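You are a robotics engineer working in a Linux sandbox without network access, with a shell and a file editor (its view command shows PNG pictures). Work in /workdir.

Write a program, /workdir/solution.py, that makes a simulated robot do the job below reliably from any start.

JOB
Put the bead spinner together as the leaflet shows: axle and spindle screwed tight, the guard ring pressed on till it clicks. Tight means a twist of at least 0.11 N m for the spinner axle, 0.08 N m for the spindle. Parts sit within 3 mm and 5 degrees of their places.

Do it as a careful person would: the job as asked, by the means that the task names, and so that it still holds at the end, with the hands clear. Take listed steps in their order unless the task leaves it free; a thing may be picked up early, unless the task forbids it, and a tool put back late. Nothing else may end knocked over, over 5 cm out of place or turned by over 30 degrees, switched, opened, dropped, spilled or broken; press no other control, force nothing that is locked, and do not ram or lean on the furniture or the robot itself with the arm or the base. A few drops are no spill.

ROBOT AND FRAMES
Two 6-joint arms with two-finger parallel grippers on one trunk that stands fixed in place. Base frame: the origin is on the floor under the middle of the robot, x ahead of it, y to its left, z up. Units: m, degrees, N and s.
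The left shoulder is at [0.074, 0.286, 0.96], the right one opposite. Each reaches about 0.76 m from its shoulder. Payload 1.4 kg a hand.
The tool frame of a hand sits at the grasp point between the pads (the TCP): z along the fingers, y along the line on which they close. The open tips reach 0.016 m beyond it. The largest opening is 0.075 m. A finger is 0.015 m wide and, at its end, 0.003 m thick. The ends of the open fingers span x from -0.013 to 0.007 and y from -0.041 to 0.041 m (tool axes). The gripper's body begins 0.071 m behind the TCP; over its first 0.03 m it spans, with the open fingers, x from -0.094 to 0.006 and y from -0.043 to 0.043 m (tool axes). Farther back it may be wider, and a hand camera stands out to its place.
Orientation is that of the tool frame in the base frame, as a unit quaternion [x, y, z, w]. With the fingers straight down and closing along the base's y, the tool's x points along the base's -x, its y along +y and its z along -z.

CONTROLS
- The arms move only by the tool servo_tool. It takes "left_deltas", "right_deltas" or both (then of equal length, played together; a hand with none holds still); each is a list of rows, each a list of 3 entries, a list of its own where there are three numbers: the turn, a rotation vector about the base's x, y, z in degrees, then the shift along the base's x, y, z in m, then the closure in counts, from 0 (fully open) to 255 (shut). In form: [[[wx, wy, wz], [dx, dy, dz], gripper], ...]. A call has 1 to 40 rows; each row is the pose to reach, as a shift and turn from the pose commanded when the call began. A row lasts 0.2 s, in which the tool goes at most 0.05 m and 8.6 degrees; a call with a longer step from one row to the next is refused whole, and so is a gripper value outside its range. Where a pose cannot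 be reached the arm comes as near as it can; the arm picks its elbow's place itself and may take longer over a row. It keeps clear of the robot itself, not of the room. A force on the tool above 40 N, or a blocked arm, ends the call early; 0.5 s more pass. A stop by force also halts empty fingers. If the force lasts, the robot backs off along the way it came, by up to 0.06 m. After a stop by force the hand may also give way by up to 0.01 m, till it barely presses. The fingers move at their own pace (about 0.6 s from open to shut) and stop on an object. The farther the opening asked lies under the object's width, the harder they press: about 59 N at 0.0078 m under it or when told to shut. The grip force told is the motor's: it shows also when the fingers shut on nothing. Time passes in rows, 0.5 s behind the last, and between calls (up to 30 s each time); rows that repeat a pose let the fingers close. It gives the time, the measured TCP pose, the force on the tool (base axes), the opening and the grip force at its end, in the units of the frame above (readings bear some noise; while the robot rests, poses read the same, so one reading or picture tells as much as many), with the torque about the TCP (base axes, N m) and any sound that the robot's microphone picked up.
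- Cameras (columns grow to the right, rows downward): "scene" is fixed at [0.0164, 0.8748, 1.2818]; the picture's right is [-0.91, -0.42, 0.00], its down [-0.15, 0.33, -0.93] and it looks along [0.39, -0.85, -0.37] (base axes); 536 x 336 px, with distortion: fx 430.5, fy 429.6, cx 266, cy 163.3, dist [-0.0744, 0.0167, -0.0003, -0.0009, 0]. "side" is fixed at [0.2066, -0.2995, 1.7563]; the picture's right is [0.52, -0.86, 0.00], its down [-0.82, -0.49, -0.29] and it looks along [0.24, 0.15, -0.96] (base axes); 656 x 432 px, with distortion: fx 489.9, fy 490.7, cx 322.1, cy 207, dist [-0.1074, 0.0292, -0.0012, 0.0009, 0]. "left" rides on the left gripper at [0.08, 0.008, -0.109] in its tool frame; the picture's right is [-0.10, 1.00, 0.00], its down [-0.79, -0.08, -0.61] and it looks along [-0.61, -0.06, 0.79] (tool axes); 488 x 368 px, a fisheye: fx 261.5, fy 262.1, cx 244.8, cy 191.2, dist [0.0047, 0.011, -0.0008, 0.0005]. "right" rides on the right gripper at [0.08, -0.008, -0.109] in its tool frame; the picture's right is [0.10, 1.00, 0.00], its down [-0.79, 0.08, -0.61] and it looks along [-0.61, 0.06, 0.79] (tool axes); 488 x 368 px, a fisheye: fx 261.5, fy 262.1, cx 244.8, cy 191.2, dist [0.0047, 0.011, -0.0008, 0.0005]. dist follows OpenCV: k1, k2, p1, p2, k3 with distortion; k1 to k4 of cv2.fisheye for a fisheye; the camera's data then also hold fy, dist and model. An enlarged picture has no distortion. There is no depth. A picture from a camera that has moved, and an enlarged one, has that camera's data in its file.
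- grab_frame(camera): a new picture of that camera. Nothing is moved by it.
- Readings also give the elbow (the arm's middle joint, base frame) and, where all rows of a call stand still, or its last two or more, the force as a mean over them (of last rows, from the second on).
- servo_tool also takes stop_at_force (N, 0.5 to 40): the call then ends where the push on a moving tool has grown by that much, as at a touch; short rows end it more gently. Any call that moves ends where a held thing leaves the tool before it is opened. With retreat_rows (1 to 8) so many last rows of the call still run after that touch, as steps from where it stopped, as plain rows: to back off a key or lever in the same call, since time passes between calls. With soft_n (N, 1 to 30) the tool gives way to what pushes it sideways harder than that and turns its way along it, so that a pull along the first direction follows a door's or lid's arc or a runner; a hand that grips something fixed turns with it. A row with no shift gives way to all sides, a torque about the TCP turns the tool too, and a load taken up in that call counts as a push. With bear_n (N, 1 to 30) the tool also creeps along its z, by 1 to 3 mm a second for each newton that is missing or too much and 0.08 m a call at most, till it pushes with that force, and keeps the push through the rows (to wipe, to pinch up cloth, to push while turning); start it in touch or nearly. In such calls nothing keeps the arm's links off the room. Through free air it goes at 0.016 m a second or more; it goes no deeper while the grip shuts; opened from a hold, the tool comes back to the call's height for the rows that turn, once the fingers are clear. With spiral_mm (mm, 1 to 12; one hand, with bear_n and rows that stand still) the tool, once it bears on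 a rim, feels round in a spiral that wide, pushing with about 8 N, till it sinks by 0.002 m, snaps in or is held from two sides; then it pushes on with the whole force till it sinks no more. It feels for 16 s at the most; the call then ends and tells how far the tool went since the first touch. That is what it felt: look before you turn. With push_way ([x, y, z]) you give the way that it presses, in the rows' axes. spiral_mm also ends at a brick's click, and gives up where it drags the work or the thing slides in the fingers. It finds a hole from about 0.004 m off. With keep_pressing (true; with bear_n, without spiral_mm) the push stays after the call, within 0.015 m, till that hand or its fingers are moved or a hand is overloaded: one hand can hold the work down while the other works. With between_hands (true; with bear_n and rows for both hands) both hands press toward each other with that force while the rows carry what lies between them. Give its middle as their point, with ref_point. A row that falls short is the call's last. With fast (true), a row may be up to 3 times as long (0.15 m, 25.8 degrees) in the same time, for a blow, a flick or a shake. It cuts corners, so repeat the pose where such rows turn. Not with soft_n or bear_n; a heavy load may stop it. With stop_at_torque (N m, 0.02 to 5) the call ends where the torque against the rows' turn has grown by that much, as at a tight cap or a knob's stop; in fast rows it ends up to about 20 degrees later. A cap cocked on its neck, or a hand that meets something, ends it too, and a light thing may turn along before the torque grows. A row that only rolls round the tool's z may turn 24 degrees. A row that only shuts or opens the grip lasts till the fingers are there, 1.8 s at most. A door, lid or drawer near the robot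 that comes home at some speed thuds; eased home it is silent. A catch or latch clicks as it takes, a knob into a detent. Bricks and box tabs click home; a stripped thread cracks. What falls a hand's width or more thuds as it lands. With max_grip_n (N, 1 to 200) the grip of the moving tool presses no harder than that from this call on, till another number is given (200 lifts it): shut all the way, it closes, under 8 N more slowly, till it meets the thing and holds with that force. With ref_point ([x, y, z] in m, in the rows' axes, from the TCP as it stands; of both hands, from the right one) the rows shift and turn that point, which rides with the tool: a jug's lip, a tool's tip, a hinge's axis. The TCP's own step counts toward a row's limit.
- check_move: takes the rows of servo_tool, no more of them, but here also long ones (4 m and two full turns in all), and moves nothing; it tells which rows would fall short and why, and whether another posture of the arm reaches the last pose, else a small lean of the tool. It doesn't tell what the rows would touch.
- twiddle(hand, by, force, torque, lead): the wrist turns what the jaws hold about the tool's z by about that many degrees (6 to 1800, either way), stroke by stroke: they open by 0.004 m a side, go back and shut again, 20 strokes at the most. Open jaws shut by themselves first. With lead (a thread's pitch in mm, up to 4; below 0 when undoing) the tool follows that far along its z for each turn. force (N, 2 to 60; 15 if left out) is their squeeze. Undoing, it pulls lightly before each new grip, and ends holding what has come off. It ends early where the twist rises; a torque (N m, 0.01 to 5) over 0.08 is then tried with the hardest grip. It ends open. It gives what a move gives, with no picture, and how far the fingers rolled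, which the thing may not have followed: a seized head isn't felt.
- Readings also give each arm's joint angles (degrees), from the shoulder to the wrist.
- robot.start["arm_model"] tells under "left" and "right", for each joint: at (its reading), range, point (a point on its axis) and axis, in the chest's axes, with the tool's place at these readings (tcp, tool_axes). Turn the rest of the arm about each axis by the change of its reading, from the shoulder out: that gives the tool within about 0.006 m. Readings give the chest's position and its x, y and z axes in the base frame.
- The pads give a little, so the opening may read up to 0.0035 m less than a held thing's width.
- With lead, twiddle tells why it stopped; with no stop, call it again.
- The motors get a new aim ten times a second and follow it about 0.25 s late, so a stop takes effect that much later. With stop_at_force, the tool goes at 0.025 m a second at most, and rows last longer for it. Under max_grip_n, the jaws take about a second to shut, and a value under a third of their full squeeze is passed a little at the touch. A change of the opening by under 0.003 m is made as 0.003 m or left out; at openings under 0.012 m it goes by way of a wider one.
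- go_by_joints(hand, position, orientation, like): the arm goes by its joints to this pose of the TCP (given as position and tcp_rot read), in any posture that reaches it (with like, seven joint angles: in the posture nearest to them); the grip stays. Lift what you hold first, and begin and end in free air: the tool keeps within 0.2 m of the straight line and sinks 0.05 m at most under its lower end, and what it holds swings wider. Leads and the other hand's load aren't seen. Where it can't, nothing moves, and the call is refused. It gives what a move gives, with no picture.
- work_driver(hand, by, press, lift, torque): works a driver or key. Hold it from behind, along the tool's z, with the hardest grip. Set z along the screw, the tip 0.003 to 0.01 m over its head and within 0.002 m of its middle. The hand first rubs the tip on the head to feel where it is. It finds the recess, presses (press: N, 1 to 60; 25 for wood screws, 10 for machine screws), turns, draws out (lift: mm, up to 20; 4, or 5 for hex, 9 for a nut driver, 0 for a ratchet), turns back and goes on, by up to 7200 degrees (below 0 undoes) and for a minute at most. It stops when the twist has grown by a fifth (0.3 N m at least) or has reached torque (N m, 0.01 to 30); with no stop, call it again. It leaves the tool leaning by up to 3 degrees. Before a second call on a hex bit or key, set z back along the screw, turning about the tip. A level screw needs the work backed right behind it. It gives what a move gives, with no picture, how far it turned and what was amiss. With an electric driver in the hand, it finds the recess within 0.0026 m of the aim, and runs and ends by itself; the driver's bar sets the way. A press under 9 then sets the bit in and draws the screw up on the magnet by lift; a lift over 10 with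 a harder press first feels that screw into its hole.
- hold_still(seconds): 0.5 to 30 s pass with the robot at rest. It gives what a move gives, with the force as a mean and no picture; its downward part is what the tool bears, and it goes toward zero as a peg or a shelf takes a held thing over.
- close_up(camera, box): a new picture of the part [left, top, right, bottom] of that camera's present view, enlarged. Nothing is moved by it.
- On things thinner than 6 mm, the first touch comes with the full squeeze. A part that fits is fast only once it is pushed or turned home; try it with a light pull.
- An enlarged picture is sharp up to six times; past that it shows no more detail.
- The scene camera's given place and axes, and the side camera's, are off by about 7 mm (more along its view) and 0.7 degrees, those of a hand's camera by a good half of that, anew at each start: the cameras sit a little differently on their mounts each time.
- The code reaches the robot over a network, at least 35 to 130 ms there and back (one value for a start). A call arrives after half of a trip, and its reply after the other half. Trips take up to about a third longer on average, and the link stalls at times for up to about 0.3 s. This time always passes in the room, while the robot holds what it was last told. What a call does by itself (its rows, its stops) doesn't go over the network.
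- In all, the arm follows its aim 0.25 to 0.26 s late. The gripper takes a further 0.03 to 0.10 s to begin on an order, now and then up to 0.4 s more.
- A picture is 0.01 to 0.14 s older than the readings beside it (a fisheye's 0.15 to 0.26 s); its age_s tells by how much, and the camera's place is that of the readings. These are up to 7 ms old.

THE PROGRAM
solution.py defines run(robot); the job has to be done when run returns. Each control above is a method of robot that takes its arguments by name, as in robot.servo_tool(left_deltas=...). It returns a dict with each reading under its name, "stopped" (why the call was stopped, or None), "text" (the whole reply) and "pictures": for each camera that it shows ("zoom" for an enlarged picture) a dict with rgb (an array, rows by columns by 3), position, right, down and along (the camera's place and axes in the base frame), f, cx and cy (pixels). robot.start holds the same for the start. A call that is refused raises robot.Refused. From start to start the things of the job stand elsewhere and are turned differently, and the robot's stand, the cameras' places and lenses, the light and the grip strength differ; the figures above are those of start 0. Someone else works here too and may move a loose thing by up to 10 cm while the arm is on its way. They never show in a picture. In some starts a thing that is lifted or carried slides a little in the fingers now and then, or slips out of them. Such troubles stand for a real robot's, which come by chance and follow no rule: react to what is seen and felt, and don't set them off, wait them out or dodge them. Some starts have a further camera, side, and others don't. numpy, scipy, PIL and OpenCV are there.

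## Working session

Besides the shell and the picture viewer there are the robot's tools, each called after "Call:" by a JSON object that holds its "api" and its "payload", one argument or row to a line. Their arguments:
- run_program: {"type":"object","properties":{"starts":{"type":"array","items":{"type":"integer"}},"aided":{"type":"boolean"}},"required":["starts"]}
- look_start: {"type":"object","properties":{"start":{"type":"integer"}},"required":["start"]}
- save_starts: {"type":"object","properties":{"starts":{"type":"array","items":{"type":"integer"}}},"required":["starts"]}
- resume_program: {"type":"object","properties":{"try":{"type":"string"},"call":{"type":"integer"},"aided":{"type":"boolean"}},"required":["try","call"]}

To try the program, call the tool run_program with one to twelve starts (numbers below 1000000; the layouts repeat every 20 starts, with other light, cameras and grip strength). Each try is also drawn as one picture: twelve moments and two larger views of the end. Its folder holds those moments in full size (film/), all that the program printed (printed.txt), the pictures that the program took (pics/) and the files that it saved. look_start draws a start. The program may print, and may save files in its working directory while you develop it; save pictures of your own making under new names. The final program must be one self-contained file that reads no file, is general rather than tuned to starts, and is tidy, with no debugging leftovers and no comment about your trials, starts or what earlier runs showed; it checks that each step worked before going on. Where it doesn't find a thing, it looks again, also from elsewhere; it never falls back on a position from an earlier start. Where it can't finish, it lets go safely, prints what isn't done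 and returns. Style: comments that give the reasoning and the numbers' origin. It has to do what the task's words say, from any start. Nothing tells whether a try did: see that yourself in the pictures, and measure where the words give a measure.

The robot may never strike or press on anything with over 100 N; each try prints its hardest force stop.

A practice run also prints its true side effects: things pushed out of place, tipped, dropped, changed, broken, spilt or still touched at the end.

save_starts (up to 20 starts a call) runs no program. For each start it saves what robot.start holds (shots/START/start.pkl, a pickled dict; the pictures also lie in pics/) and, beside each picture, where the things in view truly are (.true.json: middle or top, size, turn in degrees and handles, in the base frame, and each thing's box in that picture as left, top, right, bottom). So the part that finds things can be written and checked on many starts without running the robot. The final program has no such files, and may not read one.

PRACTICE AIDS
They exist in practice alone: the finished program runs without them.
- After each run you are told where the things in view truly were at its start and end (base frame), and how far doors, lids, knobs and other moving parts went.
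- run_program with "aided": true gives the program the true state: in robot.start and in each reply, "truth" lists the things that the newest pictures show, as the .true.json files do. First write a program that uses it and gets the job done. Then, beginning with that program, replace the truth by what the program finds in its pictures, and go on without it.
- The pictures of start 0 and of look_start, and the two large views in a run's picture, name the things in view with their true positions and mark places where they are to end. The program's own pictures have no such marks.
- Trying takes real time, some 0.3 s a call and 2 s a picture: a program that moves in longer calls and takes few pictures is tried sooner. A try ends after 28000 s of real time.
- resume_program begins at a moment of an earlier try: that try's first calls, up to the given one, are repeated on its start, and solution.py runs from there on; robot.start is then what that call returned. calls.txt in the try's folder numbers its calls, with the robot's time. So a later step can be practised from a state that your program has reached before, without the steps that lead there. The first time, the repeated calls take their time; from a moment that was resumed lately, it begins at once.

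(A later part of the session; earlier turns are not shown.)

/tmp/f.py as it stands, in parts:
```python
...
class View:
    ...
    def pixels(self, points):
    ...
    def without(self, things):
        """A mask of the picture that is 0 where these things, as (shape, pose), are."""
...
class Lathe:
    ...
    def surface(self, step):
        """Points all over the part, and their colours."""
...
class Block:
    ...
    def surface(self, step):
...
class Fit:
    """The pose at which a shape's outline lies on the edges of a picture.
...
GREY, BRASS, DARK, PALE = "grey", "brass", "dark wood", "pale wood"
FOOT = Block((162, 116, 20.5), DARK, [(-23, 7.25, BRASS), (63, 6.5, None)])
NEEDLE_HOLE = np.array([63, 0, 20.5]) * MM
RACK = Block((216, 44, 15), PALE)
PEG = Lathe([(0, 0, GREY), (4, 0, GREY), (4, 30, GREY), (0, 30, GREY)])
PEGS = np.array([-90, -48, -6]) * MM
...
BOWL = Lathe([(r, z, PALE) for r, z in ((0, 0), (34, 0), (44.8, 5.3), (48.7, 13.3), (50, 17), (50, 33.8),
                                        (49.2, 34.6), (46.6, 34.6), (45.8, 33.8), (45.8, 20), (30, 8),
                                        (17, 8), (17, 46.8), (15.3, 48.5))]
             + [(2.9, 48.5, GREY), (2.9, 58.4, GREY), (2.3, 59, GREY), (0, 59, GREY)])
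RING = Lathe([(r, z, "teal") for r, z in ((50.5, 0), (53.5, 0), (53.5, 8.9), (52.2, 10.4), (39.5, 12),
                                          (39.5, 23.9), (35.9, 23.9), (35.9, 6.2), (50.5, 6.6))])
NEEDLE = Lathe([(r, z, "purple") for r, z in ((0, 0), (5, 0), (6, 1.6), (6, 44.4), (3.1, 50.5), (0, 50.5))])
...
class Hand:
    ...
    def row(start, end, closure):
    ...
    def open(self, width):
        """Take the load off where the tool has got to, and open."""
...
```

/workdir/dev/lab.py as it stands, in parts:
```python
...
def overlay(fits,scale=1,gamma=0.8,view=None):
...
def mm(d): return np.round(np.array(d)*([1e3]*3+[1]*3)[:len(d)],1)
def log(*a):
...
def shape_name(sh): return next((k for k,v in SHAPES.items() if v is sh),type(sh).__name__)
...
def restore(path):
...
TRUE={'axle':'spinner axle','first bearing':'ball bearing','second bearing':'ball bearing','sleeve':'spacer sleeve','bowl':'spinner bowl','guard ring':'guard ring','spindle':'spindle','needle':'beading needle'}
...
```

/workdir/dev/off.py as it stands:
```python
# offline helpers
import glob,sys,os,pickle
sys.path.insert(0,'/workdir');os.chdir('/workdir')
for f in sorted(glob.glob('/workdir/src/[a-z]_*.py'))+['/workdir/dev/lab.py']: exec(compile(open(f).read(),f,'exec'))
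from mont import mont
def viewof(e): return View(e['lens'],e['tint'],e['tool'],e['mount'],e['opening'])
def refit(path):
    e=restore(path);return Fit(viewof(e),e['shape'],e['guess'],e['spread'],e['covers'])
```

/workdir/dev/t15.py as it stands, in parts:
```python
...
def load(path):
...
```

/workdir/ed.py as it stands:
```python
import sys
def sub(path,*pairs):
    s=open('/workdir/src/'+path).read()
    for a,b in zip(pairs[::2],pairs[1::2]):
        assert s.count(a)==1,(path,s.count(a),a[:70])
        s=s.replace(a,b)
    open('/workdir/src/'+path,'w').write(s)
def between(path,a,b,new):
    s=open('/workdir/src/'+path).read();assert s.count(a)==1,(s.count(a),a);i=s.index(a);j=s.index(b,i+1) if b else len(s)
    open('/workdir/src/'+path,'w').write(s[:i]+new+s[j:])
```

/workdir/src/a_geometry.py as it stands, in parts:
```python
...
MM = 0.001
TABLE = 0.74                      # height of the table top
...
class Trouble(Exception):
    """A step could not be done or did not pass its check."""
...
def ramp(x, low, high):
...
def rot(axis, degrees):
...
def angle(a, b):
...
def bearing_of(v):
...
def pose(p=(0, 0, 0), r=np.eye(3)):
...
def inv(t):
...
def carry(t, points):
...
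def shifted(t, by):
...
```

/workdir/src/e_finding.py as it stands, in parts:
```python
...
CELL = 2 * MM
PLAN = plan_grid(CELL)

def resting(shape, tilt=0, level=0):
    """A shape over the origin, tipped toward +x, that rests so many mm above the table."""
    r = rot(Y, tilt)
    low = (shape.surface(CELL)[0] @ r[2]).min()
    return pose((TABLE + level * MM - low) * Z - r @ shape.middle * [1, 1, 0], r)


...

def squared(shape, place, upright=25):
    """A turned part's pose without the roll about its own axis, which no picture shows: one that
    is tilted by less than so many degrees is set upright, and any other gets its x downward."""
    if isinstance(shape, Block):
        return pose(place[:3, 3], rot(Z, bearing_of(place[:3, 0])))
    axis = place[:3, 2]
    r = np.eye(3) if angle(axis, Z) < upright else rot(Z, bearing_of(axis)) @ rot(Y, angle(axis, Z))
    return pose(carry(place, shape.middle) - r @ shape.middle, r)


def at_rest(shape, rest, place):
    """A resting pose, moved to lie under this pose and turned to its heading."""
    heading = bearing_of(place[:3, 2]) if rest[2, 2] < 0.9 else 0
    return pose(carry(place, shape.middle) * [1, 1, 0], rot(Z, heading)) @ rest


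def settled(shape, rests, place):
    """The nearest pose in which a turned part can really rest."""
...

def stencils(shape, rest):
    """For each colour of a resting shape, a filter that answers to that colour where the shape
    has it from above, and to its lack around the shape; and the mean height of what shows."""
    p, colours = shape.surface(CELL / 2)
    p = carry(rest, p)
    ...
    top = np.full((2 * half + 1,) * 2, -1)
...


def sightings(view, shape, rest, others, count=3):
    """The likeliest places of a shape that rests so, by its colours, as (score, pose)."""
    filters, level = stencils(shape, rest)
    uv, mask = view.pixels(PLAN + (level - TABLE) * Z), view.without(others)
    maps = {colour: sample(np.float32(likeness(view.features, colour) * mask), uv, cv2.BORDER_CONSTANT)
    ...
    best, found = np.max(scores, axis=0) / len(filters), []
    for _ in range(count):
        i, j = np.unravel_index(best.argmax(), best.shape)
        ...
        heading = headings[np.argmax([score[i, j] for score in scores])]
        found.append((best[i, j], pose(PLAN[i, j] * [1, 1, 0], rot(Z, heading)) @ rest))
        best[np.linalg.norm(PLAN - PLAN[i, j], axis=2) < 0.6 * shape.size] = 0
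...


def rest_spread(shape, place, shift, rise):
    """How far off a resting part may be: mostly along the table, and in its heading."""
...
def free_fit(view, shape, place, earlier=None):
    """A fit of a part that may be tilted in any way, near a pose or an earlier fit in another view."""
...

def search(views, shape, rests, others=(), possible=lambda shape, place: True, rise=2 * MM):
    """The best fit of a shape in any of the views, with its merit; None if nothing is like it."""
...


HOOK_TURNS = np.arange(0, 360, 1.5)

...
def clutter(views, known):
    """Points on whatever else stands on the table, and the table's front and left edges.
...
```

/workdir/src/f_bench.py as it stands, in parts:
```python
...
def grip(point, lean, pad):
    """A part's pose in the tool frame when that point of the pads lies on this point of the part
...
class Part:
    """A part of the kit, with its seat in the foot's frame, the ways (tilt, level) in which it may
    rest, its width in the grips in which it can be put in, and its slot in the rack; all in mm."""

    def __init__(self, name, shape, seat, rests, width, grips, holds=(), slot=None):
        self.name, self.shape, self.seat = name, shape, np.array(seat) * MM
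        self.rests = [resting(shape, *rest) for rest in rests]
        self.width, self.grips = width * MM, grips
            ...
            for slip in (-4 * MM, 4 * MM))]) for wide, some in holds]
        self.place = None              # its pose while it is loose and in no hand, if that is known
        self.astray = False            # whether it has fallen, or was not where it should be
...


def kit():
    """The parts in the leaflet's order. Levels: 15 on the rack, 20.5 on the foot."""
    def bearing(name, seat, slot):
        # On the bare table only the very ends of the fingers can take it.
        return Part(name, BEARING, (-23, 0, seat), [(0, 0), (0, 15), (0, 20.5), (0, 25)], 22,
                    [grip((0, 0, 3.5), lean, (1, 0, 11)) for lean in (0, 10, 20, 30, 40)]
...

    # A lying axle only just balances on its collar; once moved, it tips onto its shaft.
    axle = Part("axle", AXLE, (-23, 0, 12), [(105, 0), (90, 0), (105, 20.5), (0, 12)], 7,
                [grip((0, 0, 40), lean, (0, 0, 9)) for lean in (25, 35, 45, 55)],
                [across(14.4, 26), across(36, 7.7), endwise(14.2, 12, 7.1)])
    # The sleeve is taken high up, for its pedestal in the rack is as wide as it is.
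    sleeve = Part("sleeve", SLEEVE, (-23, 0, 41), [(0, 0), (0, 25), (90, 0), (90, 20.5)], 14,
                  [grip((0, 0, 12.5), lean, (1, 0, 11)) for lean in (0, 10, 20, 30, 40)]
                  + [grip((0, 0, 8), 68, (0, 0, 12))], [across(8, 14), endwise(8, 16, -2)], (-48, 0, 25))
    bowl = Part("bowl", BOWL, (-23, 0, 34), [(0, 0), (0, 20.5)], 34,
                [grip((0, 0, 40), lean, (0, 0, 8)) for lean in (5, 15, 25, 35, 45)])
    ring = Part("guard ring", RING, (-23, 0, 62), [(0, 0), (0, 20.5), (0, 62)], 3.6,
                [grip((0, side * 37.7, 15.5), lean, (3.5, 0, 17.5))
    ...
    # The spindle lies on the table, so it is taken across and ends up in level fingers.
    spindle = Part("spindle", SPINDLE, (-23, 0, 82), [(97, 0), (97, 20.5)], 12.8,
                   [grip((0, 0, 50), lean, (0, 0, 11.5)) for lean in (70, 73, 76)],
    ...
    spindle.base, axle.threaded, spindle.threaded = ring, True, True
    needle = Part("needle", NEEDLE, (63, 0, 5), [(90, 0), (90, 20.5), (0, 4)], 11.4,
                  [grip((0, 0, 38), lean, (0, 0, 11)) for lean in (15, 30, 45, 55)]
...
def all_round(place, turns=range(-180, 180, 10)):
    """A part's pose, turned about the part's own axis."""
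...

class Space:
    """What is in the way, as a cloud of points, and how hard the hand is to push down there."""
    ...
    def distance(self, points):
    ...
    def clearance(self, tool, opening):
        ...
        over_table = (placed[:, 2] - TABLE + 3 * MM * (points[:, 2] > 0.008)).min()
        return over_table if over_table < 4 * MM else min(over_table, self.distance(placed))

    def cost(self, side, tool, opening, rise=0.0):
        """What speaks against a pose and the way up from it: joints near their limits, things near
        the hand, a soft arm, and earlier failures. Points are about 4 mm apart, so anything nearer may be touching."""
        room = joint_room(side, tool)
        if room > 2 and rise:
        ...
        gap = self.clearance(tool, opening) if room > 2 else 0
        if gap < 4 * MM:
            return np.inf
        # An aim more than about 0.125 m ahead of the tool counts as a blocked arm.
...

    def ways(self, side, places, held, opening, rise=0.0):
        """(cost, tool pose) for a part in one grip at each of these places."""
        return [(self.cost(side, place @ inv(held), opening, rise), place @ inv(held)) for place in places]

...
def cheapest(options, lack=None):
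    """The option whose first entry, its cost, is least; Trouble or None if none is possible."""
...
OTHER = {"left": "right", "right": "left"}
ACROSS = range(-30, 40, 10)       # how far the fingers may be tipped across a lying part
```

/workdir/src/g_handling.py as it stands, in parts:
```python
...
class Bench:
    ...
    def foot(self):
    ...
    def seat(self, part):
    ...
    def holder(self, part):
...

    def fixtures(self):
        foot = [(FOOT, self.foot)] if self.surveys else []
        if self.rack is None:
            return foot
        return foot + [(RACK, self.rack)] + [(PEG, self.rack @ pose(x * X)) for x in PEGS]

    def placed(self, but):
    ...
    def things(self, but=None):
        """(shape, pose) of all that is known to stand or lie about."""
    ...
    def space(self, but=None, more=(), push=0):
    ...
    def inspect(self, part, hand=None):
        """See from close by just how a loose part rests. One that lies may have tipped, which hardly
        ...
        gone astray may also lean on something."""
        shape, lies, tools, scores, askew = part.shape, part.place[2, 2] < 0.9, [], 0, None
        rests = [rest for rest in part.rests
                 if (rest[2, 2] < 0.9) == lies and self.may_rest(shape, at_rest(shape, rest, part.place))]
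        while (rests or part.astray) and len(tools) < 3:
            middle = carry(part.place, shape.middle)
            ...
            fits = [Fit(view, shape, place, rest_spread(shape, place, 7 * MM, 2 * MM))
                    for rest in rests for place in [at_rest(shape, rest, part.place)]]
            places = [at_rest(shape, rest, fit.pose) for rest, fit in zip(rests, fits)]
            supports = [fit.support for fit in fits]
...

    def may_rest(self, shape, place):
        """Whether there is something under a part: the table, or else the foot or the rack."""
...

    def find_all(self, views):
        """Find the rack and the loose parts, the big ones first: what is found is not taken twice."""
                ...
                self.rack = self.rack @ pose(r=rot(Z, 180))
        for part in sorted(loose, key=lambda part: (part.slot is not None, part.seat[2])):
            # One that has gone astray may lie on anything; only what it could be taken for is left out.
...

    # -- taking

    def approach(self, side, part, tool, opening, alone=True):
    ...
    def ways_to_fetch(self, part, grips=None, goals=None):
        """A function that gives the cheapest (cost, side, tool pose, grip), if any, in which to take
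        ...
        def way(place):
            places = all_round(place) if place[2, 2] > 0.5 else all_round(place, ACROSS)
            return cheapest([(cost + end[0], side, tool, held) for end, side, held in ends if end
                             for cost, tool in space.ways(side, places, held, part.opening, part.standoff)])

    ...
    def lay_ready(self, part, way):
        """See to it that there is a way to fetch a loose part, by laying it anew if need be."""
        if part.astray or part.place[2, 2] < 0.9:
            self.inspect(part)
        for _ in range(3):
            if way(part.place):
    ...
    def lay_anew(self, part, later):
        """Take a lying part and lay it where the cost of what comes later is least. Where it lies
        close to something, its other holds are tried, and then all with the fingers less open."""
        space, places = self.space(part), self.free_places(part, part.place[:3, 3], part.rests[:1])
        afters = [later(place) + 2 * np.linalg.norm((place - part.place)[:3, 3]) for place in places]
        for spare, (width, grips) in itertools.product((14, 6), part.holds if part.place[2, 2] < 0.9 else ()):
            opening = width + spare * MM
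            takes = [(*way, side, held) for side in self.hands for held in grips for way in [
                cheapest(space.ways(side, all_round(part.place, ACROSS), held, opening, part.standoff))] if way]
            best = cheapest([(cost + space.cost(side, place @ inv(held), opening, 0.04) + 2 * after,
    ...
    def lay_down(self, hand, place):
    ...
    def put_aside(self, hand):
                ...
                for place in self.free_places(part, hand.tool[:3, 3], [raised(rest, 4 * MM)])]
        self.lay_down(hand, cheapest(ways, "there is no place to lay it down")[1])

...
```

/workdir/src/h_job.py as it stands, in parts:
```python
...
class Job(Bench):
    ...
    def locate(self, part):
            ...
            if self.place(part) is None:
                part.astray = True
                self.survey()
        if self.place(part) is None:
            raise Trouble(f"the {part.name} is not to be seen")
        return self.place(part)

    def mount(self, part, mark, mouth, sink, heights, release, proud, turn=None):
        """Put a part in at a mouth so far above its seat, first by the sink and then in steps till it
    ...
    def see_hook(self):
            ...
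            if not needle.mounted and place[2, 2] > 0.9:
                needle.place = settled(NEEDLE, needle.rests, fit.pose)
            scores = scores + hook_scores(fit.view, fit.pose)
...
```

View /workdir/v/a.png

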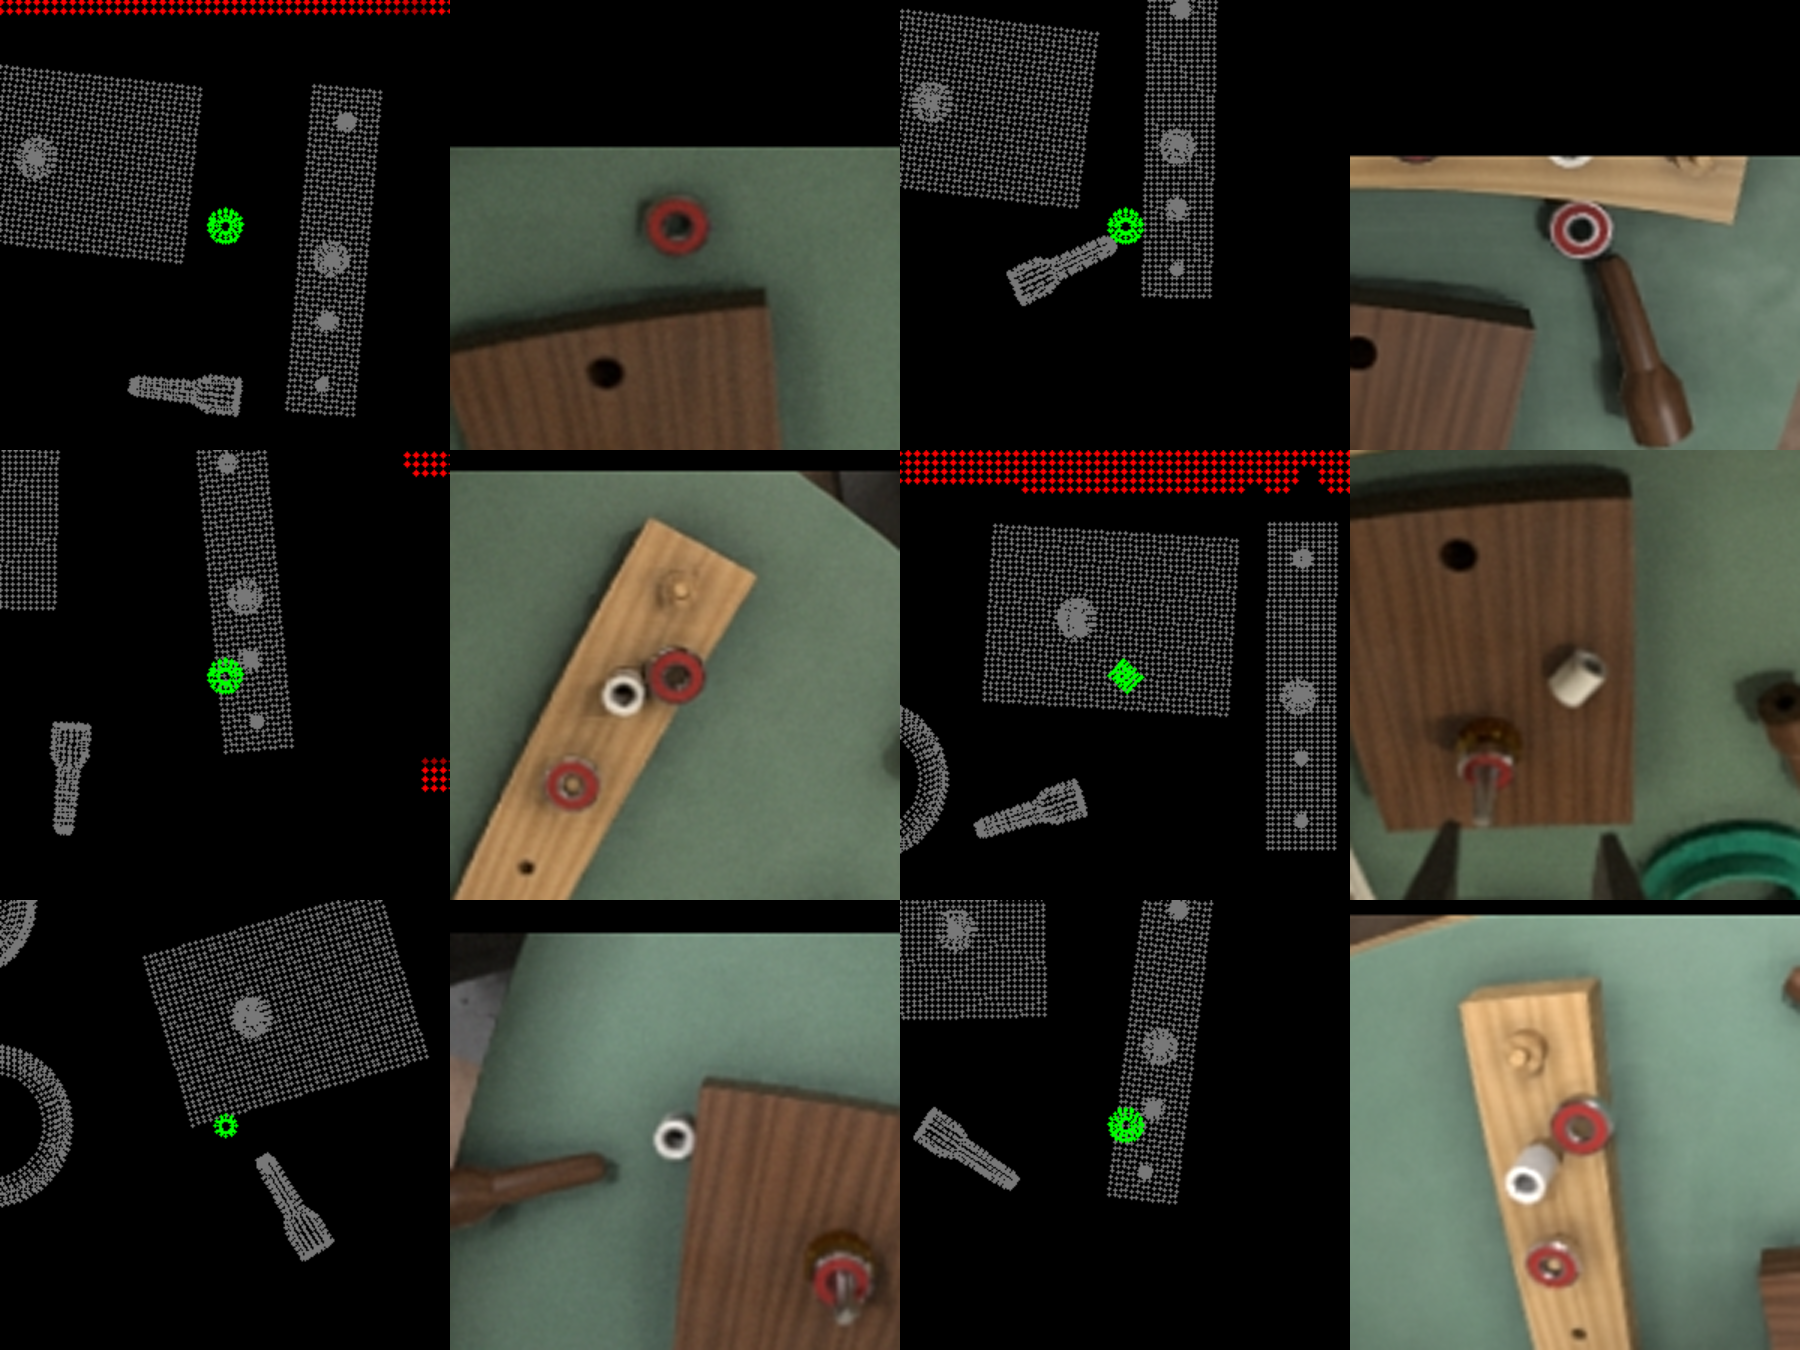

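```bash
cd /workdir; cat > dev/t42.py <<'E'
import glob,re,collections,sys
st=collections.defaultdict(list)
for f in sorted(glob.glob('/workdir/runs/0[5-9]*_start*/log.txt')):
    if f.split('/')[3][:3]<sys.argv[1]: continue
    at=None;n=0;sh=[]
    for l in open(f):
        m=re.search(r' AT (.*?) (left|right) hd (-?\d+) lean (\d+)',l)
        if m: at=(m.group(1).split()[-1],m.group(2),int(round(int(m.group(4))/5)*5));n=0;looks=0;new=False
        if re.search(r'o\d+ [lr] (FOOT|Stack|BOWL|RING) ',l): new=True
        if ' press 1.5 ' in l and at and new: n+=1;new=False
        if at and n and ('CONFIRMED' in l or 'does not go in' in l):
            st[at].append(n if 'CONF' in l else 99);at=None
for k in sorted(st): print(k,len(st[k]),sorted(collections.Counter(st[k]).items()))
E
python dev/t42.py 052
```

```text
('axle', 'left', 25) 1 [(2, 1)]
('axle', 'left', 35) 6 [(1, 4), (2, 1), (3, 1)]
('axle', 'left', 45) 1 [(1, 1)]
('axle', 'left', 55) 1 [(99, 1)]
('axle', 'right', 25) 10 [(1, 7), (2, 2), (6, 1)]
('axle', 'right', 35) 8 [(1, 7), (2, 1)]
('axle', 'right', 45) 5 [(1, 5)]
('axle', 'right', 55) 5 [(1, 1), (2, 1), (3, 1), (5, 2)]
('bearing', 'left', 15) 6 [(1, 4), (2, 1), (3, 1)]
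('bearing', 'left', 30) 9 [(1, 9)]
('bearing', 'left', 40) 1 [(1, 1)]
('bearing', 'right', 0) 11 [(1, 10), (2, 1)]
('bearing', 'right', 15) 9 [(1, 9)]
('bearing', 'right', 30) 19 [(1, 18), (2, 1)]
('bearing', 'right', 40) 2 [(1, 2)]
('bowl', 'left', 25) 5 [(1, 3), (3, 2)]
('bowl', 'left', 35) 4 [(1, 1), (3, 3)]
('bowl', 'left', 45) 12 [(1, 11), (2, 1)]
('bowl', 'right', 25) 1 [(1, 1)]
('bowl', 'right', 35) 2 [(1, 1), (3, 1)]
('bowl', 'right', 45) 2 [(1, 2)]
('needle', 'left', 55) 1 [(1, 1)]
('needle', 'right', 30) 1 [(1, 1)]
('needle', 'right', 55) 20 [(1, 13), (2, 2), (3, 3), (5, 2)]
('ring', 'left', 25) 5 [(1, 5)]
('ring', 'left', 35) 2 [(1, 2)]
('ring', 'right', 25) 10 [(1, 10)]
('ring', 'right', 35) 7 [(1, 7)]
('sleeve', 'left', 0) 1 [(1, 1)]
('sleeve', 'left', 20) 2 [(1, 2)]
('sleeve', 'left', 30) 3 [(1, 2), (2, 1)]
('sleeve', 'right', 10) 2 [(1, 2)]
('sleeve', 'right', 20) 10 [(1, 10)]
('sleeve', 'right', 30) 7 [(1, 6), (2, 1)]
('sleeve', 'right', 40) 4 [(1, 3), (3, 1)]
('spindle', 'left', 20) 10 [(1, 6), (2, 2), (4, 1), (7, 1)]
('spindle', 'right', 20) 13 [(1, 10), (2, 2), (3, 1)]
```

```bash
cd /workdir; cp -r src src_old6; cat > dev/t43.py <<'E'
exec(open('/workdir/dev/t15.py').read().split('class Stop')[0])
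seen={}
for f in sorted(glob.glob('runs/05[3-8]_start*/job_1.pkl')):
    seen[int(f.split('start')[1].split('/')[0])%20]=f
for k in sorted(seen):
    j=load(seen[k]);a=j.axle;a.place=pose(carry(j.foot,NEEDLE_HOLE-8.5*MM*Z));row=[]
    for lean in (25,35,45,50,55):
        w=j.ways_to_fetch(a,[grip((0,0,40),lean,(0,0,9))])(a.place)
        row.append('%d:%s'%(lean,'%.2f%s'%(w[0],w[1][0]) if w else '-'))
    print(k,mm(j.foot[:2,3]),round(bearing_of(j.foot[:3,0])),*row)
E
python dev/t43.py
```

```text
0 [557.2 -79.2] -90 25:0.13r 35:0.06r 45:0.06r 50:0.06r 55:0.06r
1 [510.9 -35.8] -85 25:0.08r 35:0.06r 45:0.06r 50:0.06l 55:0.06l
2 [373.6 -31.2] -74 25:0.06r 35:0.06l 45:0.07l 50:0.07l 55:0.08l
3 [ 448.5 -143.8] -85 25:0.06r 35:0.07r 45:0.07r 50:0.07l 55:0.07l
4 [ 541.3 -104.2] -93 25:0.07r 35:0.06r 45:0.06r 50:0.06r 55:0.06r
5 [507.1 -67.8] -87 25:0.07r 35:0.06r 45:0.06r 50:0.06r 55:0.07r
6 [ 403.3 -102.8] -89 25:0.06r 35:0.07r 45:0.06l 50:0.06l 55:0.09l
7 [510.1  95. ] 95 25:0.07l 35:0.06l 45:0.06l 50:0.07l 55:0.06r
8 [553.3   7.2] -92 25:- 35:0.11r 45:0.07r 50:0.06l 55:0.06r
9 [494.6  54.1] -91 25:0.07l 35:0.06l 45:0.06l 50:0.06r 55:0.07l
10 [457.  -96.2] -85 25:0.06r 35:0.06r 45:0.07l 50:0.06l 55:0.06l
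11 [423.1 -62.1] -82 25:0.06r 35:0.06r 45:0.06l 50:0.06l 55:0.06l
12 [561.   27.1] -93 25:- 35:0.10l 45:0.07l 50:0.06l 55:0.08r
13 [506.5 -73.3] -89 25:0.07r 35:0.06r 45:0.06r 50:0.07r 55:0.07r
15 [555.  -41.7] -87 25:0.33r 35:0.07r 45:0.06r 50:0.06r 55:0.06r
16 [423.3  39.5] -90 25:0.06l 35:0.06r 45:0.07r 50:0.07r 55:0.07r
18 [469.1  43.4] -91 25:0.07l 35:0.06l 45:0.06r 50:0.06r 55:0.07r
19 [ 559.  -103.3] -91 25:0.10r 35:0.06r 45:0.06r 50:0.06r 55:0.06r
```

```bash
cd /workdir; cat > /tmp/e1.py <<'E'
exec(open('/workdir/ed.py').read())
between('e_finding.py','def resting(','def squared(','''def resting(shape, tilt=0):
    """A shape that rests on the table over the origin, tipped toward +x."""
    r = rot(Y, tilt)
    low = (shape.surface(CELL)[0] @ r[2]).min()
    return pose((TABLE - low) * Z - r @ shape.middle * [1, 1, 0], r)


def ground(boards, points):
    """The table, or the top of one of the boards, under these points."""
    under = points * [1, 1, 0]
    for board, place in boards:
        under[(abs(carry(inv(place), points)) < board.half + 3 * MM)[..., :2].all(-1), 2] = board.height
    return under


''')
between('e_finding.py','def at_rest(','def stencils(','''def at_rest(shape, rest, place, boards):
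    """A resting pose, moved to lie under this pose and turned to its heading."""
    heading = bearing_of(place[:3, 2]) if rest[2, 2] < 0.9 else 0
    return pose(ground(boards, carry(place, shape.middle)), rot(Z, heading)) @ rest


''')
sub('e_finding.py','def sightings(view, shape, rest, others, count=3):','def sightings(view, shape, rest, others, under):',
'uv, mask = view.pixels(PLAN + (level - TABLE) * Z), view.without(others)','uv, mask = view.pixels(under + level * Z), view.without(others)',
'for _ in range(count):','for _ in range(3):',
'pose(PLAN[i, j] * [1, 1, 0], rot(Z, heading)) @ rest','pose(under[i, j], rot(Z, heading)) @ rest')
between('e_finding.py','def search(views','HOOK_TURNS =','''def search(views, shape, rests, others=(), boards=(), astray=False, rise=2 * MM):
    """The best fit of a shape in any of the views, with its merit; None if nothing is like it.
    Only a part that has gone astray is looked for on the boards too, or leaning on something."""
    under = ground(boards if astray else (), PLAN)
    seen = [(score, place, view) for view in views for rest in rests
            for score, place in sightings(view, shape, rest, others, under)
            if astray or not ground(boards, carry(place, shape.middle))[2]]
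    fits = []
    for rank, (score, place, view) in enumerate(sorted(seen, key=lambda s: -s[0])[:16 if astray else 8]):
        fit = Fit(view, shape, place, rest_spread(shape, place, 4 * MM + rise, rise))
        if astray and rank < 4 and fit.support < 0.6:
            fit = max(fit, free_fit(view, shape, place), key=lambda fit: fit.support)
        fit.merit = (fit.support + score) / 2 * ramp(fit.count, 8, 24)
        fits.append(fit)
    return max(fits, key=lambda fit: fit.merit, default=None)


''')
sub('f_bench.py','''the ways (tilt, level) in which it may
    rest, its width in the grips in which it can be put in, and its slot in the rack; all in mm."""''','''the tilts at which it may rest (the
    usual one first), its width in the grips in which it can be put in, and its slot in the rack; all in mm."""''',
'seat, rests, width, grips, holds=(), slot=None','seat, tilts, width, grips, holds=(), slot=None',
'[resting(shape, *rest) for rest in rests]','[resting(shape, tilt) for tilt in tilts]',
'''"""The parts in the leaflet's order. Levels: 15 on the rack, 20.5 on the foot."""''','''"""The parts in the leaflet's order."""''',
'[(0, 0), (0, 15), (0, 20.5), (0, 25)], 22','[0], 22',
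'[(105, 0), (90, 0), (105, 20.5), (0, 12)]','[105, 90, 42, 0]',
'(0, 0, 9)) for lean in (25, 35, 45, 55)]','(0, 0, 9)) for lean in (30, 37, 44)]',
'[(0, 0), (0, 25), (90, 0), (90, 20.5)]','[0, 90]','[(0, 0), (0, 20.5)], 34','[0], 34','[(0, 0), (0, 20.5), (0, 62)]','[0]',
'[(97, 0), (97, 20.5)]','[97, 0]','[(90, 0), (90, 20.5), (0, 4)]','[90, 0]',
'''        self.place = None              # its''','''        self.place = None              # its''',
'''

def kit():''','''
    def rests_like(self, place):
        """The rests that are tilted about as this pose is; one that has gone astray may be in any."""
        return [rest for rest in self.rests
                if self.astray or abs(angle(rest[:3, 2], Z) - angle(place[:3, 2], Z)) < 20]


def kit():''',
'def cost(self, side, tool, opening, rise=0.0):','def cost(self, side, tool, opening, rise=0.0, least=4 * MM):',
'''        the hand, a soft arm, and earlier failures. Points are about 4 mm apart, so anything nearer may be touching."""''',
'''        the hand, a soft arm, and earlier failures. Points are about 4 mm apart, so anything nearer
        may be touching."""''',
'if gap < 4 * MM:\n            return np.inf','if gap < least:\n            return np.inf',
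'return over_table if over_table < 4 * MM else min(over_table, self.distance(placed))','return over_table if over_table < 2 * MM else min(over_table, self.distance(placed))',
'def ways(self, side, places, held, opening, rise=0.0):','def ways(self, side, places, held, opening, *how):',
'self.cost(side, place @ inv(held), opening, rise), place','self.cost(side, place @ inv(held), opening, *how), place',
'''ACROSS = range(-30, 40, 10)       # how far the fingers may be tipped across a lying part
''','',
'''class Space:''','''def sides_of(place):
    """The same, as far as the fingers can come at it: across a lying part they may tip by 30 degrees."""
    return all_round(place) if place[2, 2] > 0.5 else all_round(place, range(-30, 40, 10))


class Space:''')
sub('g_handling.py','''    def fixtures(self):
        foot = [(FOOT, self.foot)] if self.surveys else []
        if self.rack is None:
            return foot
        return foot + [(RACK, self.rack)] + [(PEG, self.rack @ pose(x * X)) for x in PEGS]
''','''    def boards(self):
        return [(FOOT, self.foot)] * bool(self.surveys) + [(RACK, self.rack)] * (self.rack is not None)

    def fixtures(self):
        return self.boards() + [(PEG, self.rack @ pose(x * X)) for x in PEGS if self.rack is not None]
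''',
'''        shape, lies, tools, scores, askew = part.shape, part.place[2, 2] < 0.9, [], 0, None
        rests = [rest for rest in part.rests
                 if (rest[2, 2] < 0.9) == lies and self.may_rest(shape, at_rest(shape, rest, part.place))]
        while (rests or part.astray) and len(tools) < 3:''','''        shape, rests, tools, scores, askew = part.shape, part.rests_like(part.place), [], 0, None
        while rests:''',
'for rest in rests for place in [at_rest(shape, rest, part.place)]]','for rest in rests for place in [at_rest(shape, rest, part.place, self.boards())]]',
'places = [at_rest(shape, rest, fit.pose) for rest','places = [at_rest(shape, rest, fit.pose, self.boards()) for rest')
between('g_handling.py','    def may_rest(','    def find_all(','')
between('g_handling.py','        for part in sorted(loose, key','    # -- taking\n','''        for part in sorted(loose, key=lambda part: (part.slot is not None, part.astray, part.seat[2])):
            self.find(views, part)
        self.clutter, self.front, self.left = clutter(views, self.things())

    def find(self, views, part):
        """Look for a part in its slot, and then all over the table. One that has gone astray may also
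        be on other things, in the foot's wide hole, or in its seat."""
        def stands_at(place):
            covers = [(shape, at) for shape, at in self.things() if part.astray or shape is RACK]
            fits = [Fit(view, part.shape, place, rest_spread(part.shape, place, 3 * MM, 1.5 * MM), covers)
                    for view in views]
            merits = [fit.support * ramp(fit.count, 6, 14) for fit in fits]
            fit = fits[np.argmax(merits)]
            return sorted(merits)[-2], shifted(place, (fit.pose - place)[:3, 3] * [1, 1, 0])

        if self.rack is not None and part.slot is not None:
            merit, place = stands_at(pose(carry(self.rack, part.slot)))
            if merit > 0.3:
                part.place, part.astray = place, False
                return
        others = [(shape, place) for shape, place in self.things() if isinstance(shape, Lathe)
                  and (not part.astray or set(shape.colours) & set(part.shape.colours) - {GREY})]
        fit = search(views, part.shape, part.rests_like(part.rests[0]), others, self.boards(), part.astray)
        # Bowl and ring are plain to see, and other wood is half like the bowl: they must fit better.
        if fit and fit.merit > (0.58 if part in (self.bowl, self.ring) and not part.astray else 0.42):
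            part.place = squared(part.shape, fit.pose)
            if not part.astray:
                rest = min(part.rests, key=lambda rest: abs(rest[2, 2] - fit.pose[2, 2]))
                part.place = at_rest(part.shape, rest, fit.pose, ())

''')
sub('g_handling.py','''            places = all_round(place) if place[2, 2] > 0.5 else all_round(place, ACROSS)
''','','space.ways(side, places, held, part.opening, part.standoff)])','space.ways(side, sides_of(place), held, part.opening, part.standoff)])',
'        if part.astray or part.place[2, 2] < 0.9:\n            self.inspect(part)','        if part.place[2, 2] < 0.9 and not part.astray:\n            self.inspect(part)',
'''        """Take a lying part and lay it where the cost of what comes later is least. Where it lies
        close to something, its other holds are tried, and then all with the fingers less open."""''',
'''        """Take a part and lay it where the cost of what comes later is least. Where it rests close
        to something, its other holds are tried, then all with the fingers less open and less room."""''',
'''        for spare, (width, grips) in itertools.product((14, 6), part.holds if part.place[2, 2] < 0.9 else ()):
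''','''        holds = part.holds * (part.place[2, 2] < 0.9) + [(part.width, part.grips)]
        for (spare, least), (width, grips) in itertools.product(((14, 4), (6, 4), (6, 2)), holds):
''',
'''            takes = [(*way, side, held) for side in self.hands for held in grips for way in [
                cheapest(space.ways(side, all_round(part.place, ACROSS), held, opening, part.standoff))] if way]''',
'''            takes = [(*way, side, held) for side in self.hands for held in grips for way in [cheapest(
                space.ways(side, sides_of(part.place), held, opening, part.standoff, least * MM))] if way]''',
'''        self.lay_down(hand, cheapest(ways, "there''','''        part.astray = True
        self.lay_down(hand, cheapest(ways, "there''')
sub('h_job.py','''            raise Trouble(f"the {part.name} is not to be seen")
''','''            raise Trouble(f"the {part.name} is not to be seen")
        if part.astray and not part.mounted:
            self.inspect(part)
''','needle.place = settled(NEEDLE, needle.rests, fit.pose)','needle.place = shifted(place, (fit.pose - place)[:3, 3] * [1, 1, 0])')
E
python /tmp/e1.py; sed -i 's/part.holds \* (part.place\[2, 2\] < 0.9)/(part.holds if part.place[2, 2] < 0.9 else [])/' src/g_handling.py; cat dev/t26.py
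```

```text
import sys,glob
exec(open('/workdir/solution.py').read())
np.set_printoptions(precision=2,suppress=True)
for path in sys.argv[1:]:
    try: d=restore(path)
    except Exception as e: print(path,'ERR',e);continue
    j=d['job'];out=[]
    fresh={p.name:p for p in kit()}
    for p in j.parts: p.holds=fresh[p.name].holds
    _s=search;_f=Bench.find_in_rack
    def search(views,shape,*a,**k):
        f=_s(views,shape,*a,**k)
        if f: out.append('%s %.2f/%.2f/%d'%(shape_name(shape)[:4],f.merit,f.support,f.count))
        else: out.append(shape_name(shape)+' none')
        return f
    j.find_all(d['views']);search=_s
    print(path[5:-4],' | '.join(out),flush=True)
```

```bash
cd /workdir; cat > dev/t44.py <<'E'
exec(open('/workdir/dev/t15.py').read().split('class Stop')[0])
_s=search
def search(views,shape,rests,others=(),boards=(),astray=False,**k):
    f=_s(views,shape,rests,others,boards,astray,**k)
    if astray: out.append('%s %.2f/%.2f/%d'%(shape_name(shape)[:4],f.merit,f.support,f.count) if f else 'none');FITS.append(f)
    return f
FITS=[];ims=[]
for path in sys.argv[1:]:
    d=restore(path);j=load(path);out=[];t0=time.time()
    P=[p for p in j.parts if p.astray and not p.mounted and not j.holder(p)]
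    if not P: continue
    for p in P:
        p.place=None;j.find(d['views'],p)
        out.append(p.name+' '+('None' if p.place is None else '%s t%d'%(np.int32(mm(carry(p.place,p.shape.middle))),angle(p.place[:3,2],Z))))
        out+=['T%s t%d'%(t['centre'],t['tilt']) for t in d['truth'].get(TRUE[p.name],[])]
    print(path[5:-4],' | '.join(out),'%.0fs'%(time.time()-t0),flush=True)
for f in FITS:
    if f:
        im=overlay([f],2);uv=np.int32(f.view.pixels(carry(f.pose,f.shape.middle))*2).clip(0,[975,735])
        ims.append(np.pad(im,((150,150),(150,150),(0,0)))[uv[1]:uv[1]+300,uv[0]:uv[0]+300])
while len(ims)%6: ims.append(ims[0]*0)
if ims: cv2.imwrite(os.environ.get('OUT','v/a.png'),np.vstack([np.hstack(ims[i:i+6]) for i in range(0,len(ims),6)])[...,::-1])
E
(OUT=v/a.png python dev/t44.py runs/058_start181/survey{3,4,5,6,7,8}.pkl runs/058_start183/survey{4,5,6,7}.pkl runs/058_start184/survey{4,5}.pkl runs/058_start186/survey{3,4}.pkl runs/058_start190/survey{3,4}.pkl > /tmp/o1.txt 2>&1 &  OUT=v/b.png python dev/t44.py $(for s in 180 185 188 189; do echo runs/058_start$s/survey3.pkl; done) runs/058_start182/survey{3,4,6,7,8}.pkl runs/058_start187/survey{4,7,8,9,10}.pkl runs/058_start191/survey{6,7,8}.pkl runs/057_start168/survey{3,4}.pkl  > /tmp/o2.txt 2>&1; wait); cat /tmp/o1.txt /tmp/o2.txt
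```

```text
058_start181/survey3 AXLE 0.58/0.60/43 | axle [515  -6 773] t89 | T[0.505, -0.018, 0.788] t0 12s
058_start181/survey4 AXLE 0.65/0.72/53 | axle [528 -15 769] t0 | T[0.505, -0.018, 0.788] t0 13s
058_start181/survey5 AXLE 0.71/0.77/53 | axle [414   8 750] t90 | T[0.411, 0.001, 0.762] t42 11s
058_start181/survey6 AXLE 0.66/0.69/39 | axle [411  -1 752] t40 | T[0.411, 0.001, 0.762] t42 10s
058_start181/survey7 AXLE 0.60/0.66/35 | axle [ 370 -149  748] t105 | T[0.368, -0.138, 0.767] t0 10s
058_start181/survey8 AXLE 0.67/0.80/45 | axle [ 374 -148  750] t0 | T[0.368, -0.138, 0.767] t0 11s
058_start183/survey4 BEAR 0.68/0.90/52 | first bearing [ 368 -225  743] t0 | T[0.412, -0.28, 0.768] t0 | T[0.367, -0.227, 0.743] t0 1s
058_start183/survey5 BEAR 0.38/0.45/51 | second bearing None | T[0.443, -0.154, 0.764] t0 | T[0.441, -0.12, 0.778] t0 2s
058_start183/survey6 BEAR 0.48/0.67/27 | second bearing [252  97 746] t71 | T[0.443, -0.154, 0.764] t0 | T[0.441, -0.12, 0.778] t0 2s
058_start183/survey7 BEAR 0.44/0.58/24 | second bearing [474 166 734] t45 | T[0.443, -0.154, 0.764] t0 | T[0.441, -0.12, 0.778] t0 2s
058_start184/survey4 BEAR 0.51/0.71/24 | first bearing [ 487 -249  766] t40 | T[0.512, -0.23, 0.768] t0 | T[0.511, -0.134, 0.764] t0 2s
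058_start184/survey5 BEAR 0.41/0.53/49 | first bearing None | T[0.512, -0.23, 0.768] t0 | T[0.511, -0.134, 0.764] t0 2s
058_start186/survey3 BEAR 0.57/0.79/24 | first bearing [ 738 -159  747] t36 | T[0.363, -0.273, 0.768] t0 | T[0.39, -0.103, 0.764] t0 2s
058_start186/survey4 BEAR 0.49/0.60/48 | first bearing [ 778 -181  747] t26 | T[0.363, -0.273, 0.768] t0 | T[0.39, -0.103, 0.764] t0 1s
058_start190/survey3 BEAR 0.62/0.92/24 | second bearing [755 -56 747] t34 | T[0.446, -0.16, 0.764] t0 | T[0.459, -0.068, 0.778] t0 2s
058_start190/survey4 BEAR 0.50/0.71/24 | second bearing [ 744 -361  734] t39 | T[0.446, -0.16, 0.764] t0 | T[0.459, -0.068, 0.778] t0 1s
058_start180/survey3 BEAR 0.65/0.80/55 | first bearing [ 511 -173  742] t0 | T[0.481, -0.247, 0.768] t0 | T[0.502, -0.177, 0.743] t180 1s
058_start185/survey3 BEAR 0.52/0.75/24 | first bearing [ 424 -318  749] t33 | T[0.456, -0.271, 0.768] t0 | T[0.4, -0.261, 0.761] t0 2s
058_start188/survey3 SLEE 0.89/0.92/24 | sleeve [518  -6 767] t90 | T[0.521, -0.002, 0.768] t90 3s
058_start189/survey3 BEAR 0.56/0.71/51 | first bearing [410 -48 742] t0 | T[0.462, -0.08, 0.768] t0 | T[0.407, -0.045, 0.743] t180 1s
058_start182/survey3 first bearing [ 277 -211  768] t0 | T[0.358, -0.206, 0.768] t0 | T[0.274, -0.211, 0.768] t0 0s
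058_start182/survey4 SLEE 0.80/0.85/26 | sleeve [296  -4 748] t0 | T[0.288, -0.001, 0.748] t0 2s
058_start182/survey6 RING 0.68/0.91/126 | guard ring [356  33 791] t59 | T[0.345, 0.037, 0.792] t60 3s
058_start182/survey7 RING 0.71/0.95/166 | guard ring [355  29 793] t59 | T[0.345, 0.037, 0.792] t60 3s
058_start182/survey8 RING 0.71/0.90/167 | guard ring [355  29 793] t59 | T[0.345, 0.037, 0.792] t60 3s
058_start187/survey4 BEAR 0.44/0.52/54 | first bearing [387 -44 751] t0 | T[0.437, -0.063, 0.768] t0 | T[0.385, -0.04, 0.761] t0 2s
058_start187/survey7 BOWL 0.72/0.87/125 | bowl [525 198 777] t29 | T[0.525, 0.198, 0.783] t29 3s
058_start187/survey8 BOWL 0.74/0.89/151 | bowl [523 197 784] t31 | T[0.525, 0.198, 0.783] t29 3s
058_start187/survey9 BOWL 0.77/0.95/149 | bowl [524 197 782] t29 | T[0.525, 0.198, 0.783] t29 3s
058_start187/survey10 BOWL 0.73/0.87/158 | bowl [523 196 783] t31 | T[0.525, 0.198, 0.783] t29 3s
058_start191/survey6 SPIN 0.75/0.79/29 | spindle [366 -90 770] t97 | T[0.321, -0.132, 0.01] t97 3s
058_start191/survey7 SPIN 0.69/0.63/41 | spindle [369 -79 778] t129 | T[0.321, -0.132, 0.01] t97 4s
058_start191/survey8 SPIN 0.70/0.64/39 | spindle [367 -79 770] t97 | T[0.321, -0.132, 0.01] t97 3s
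```

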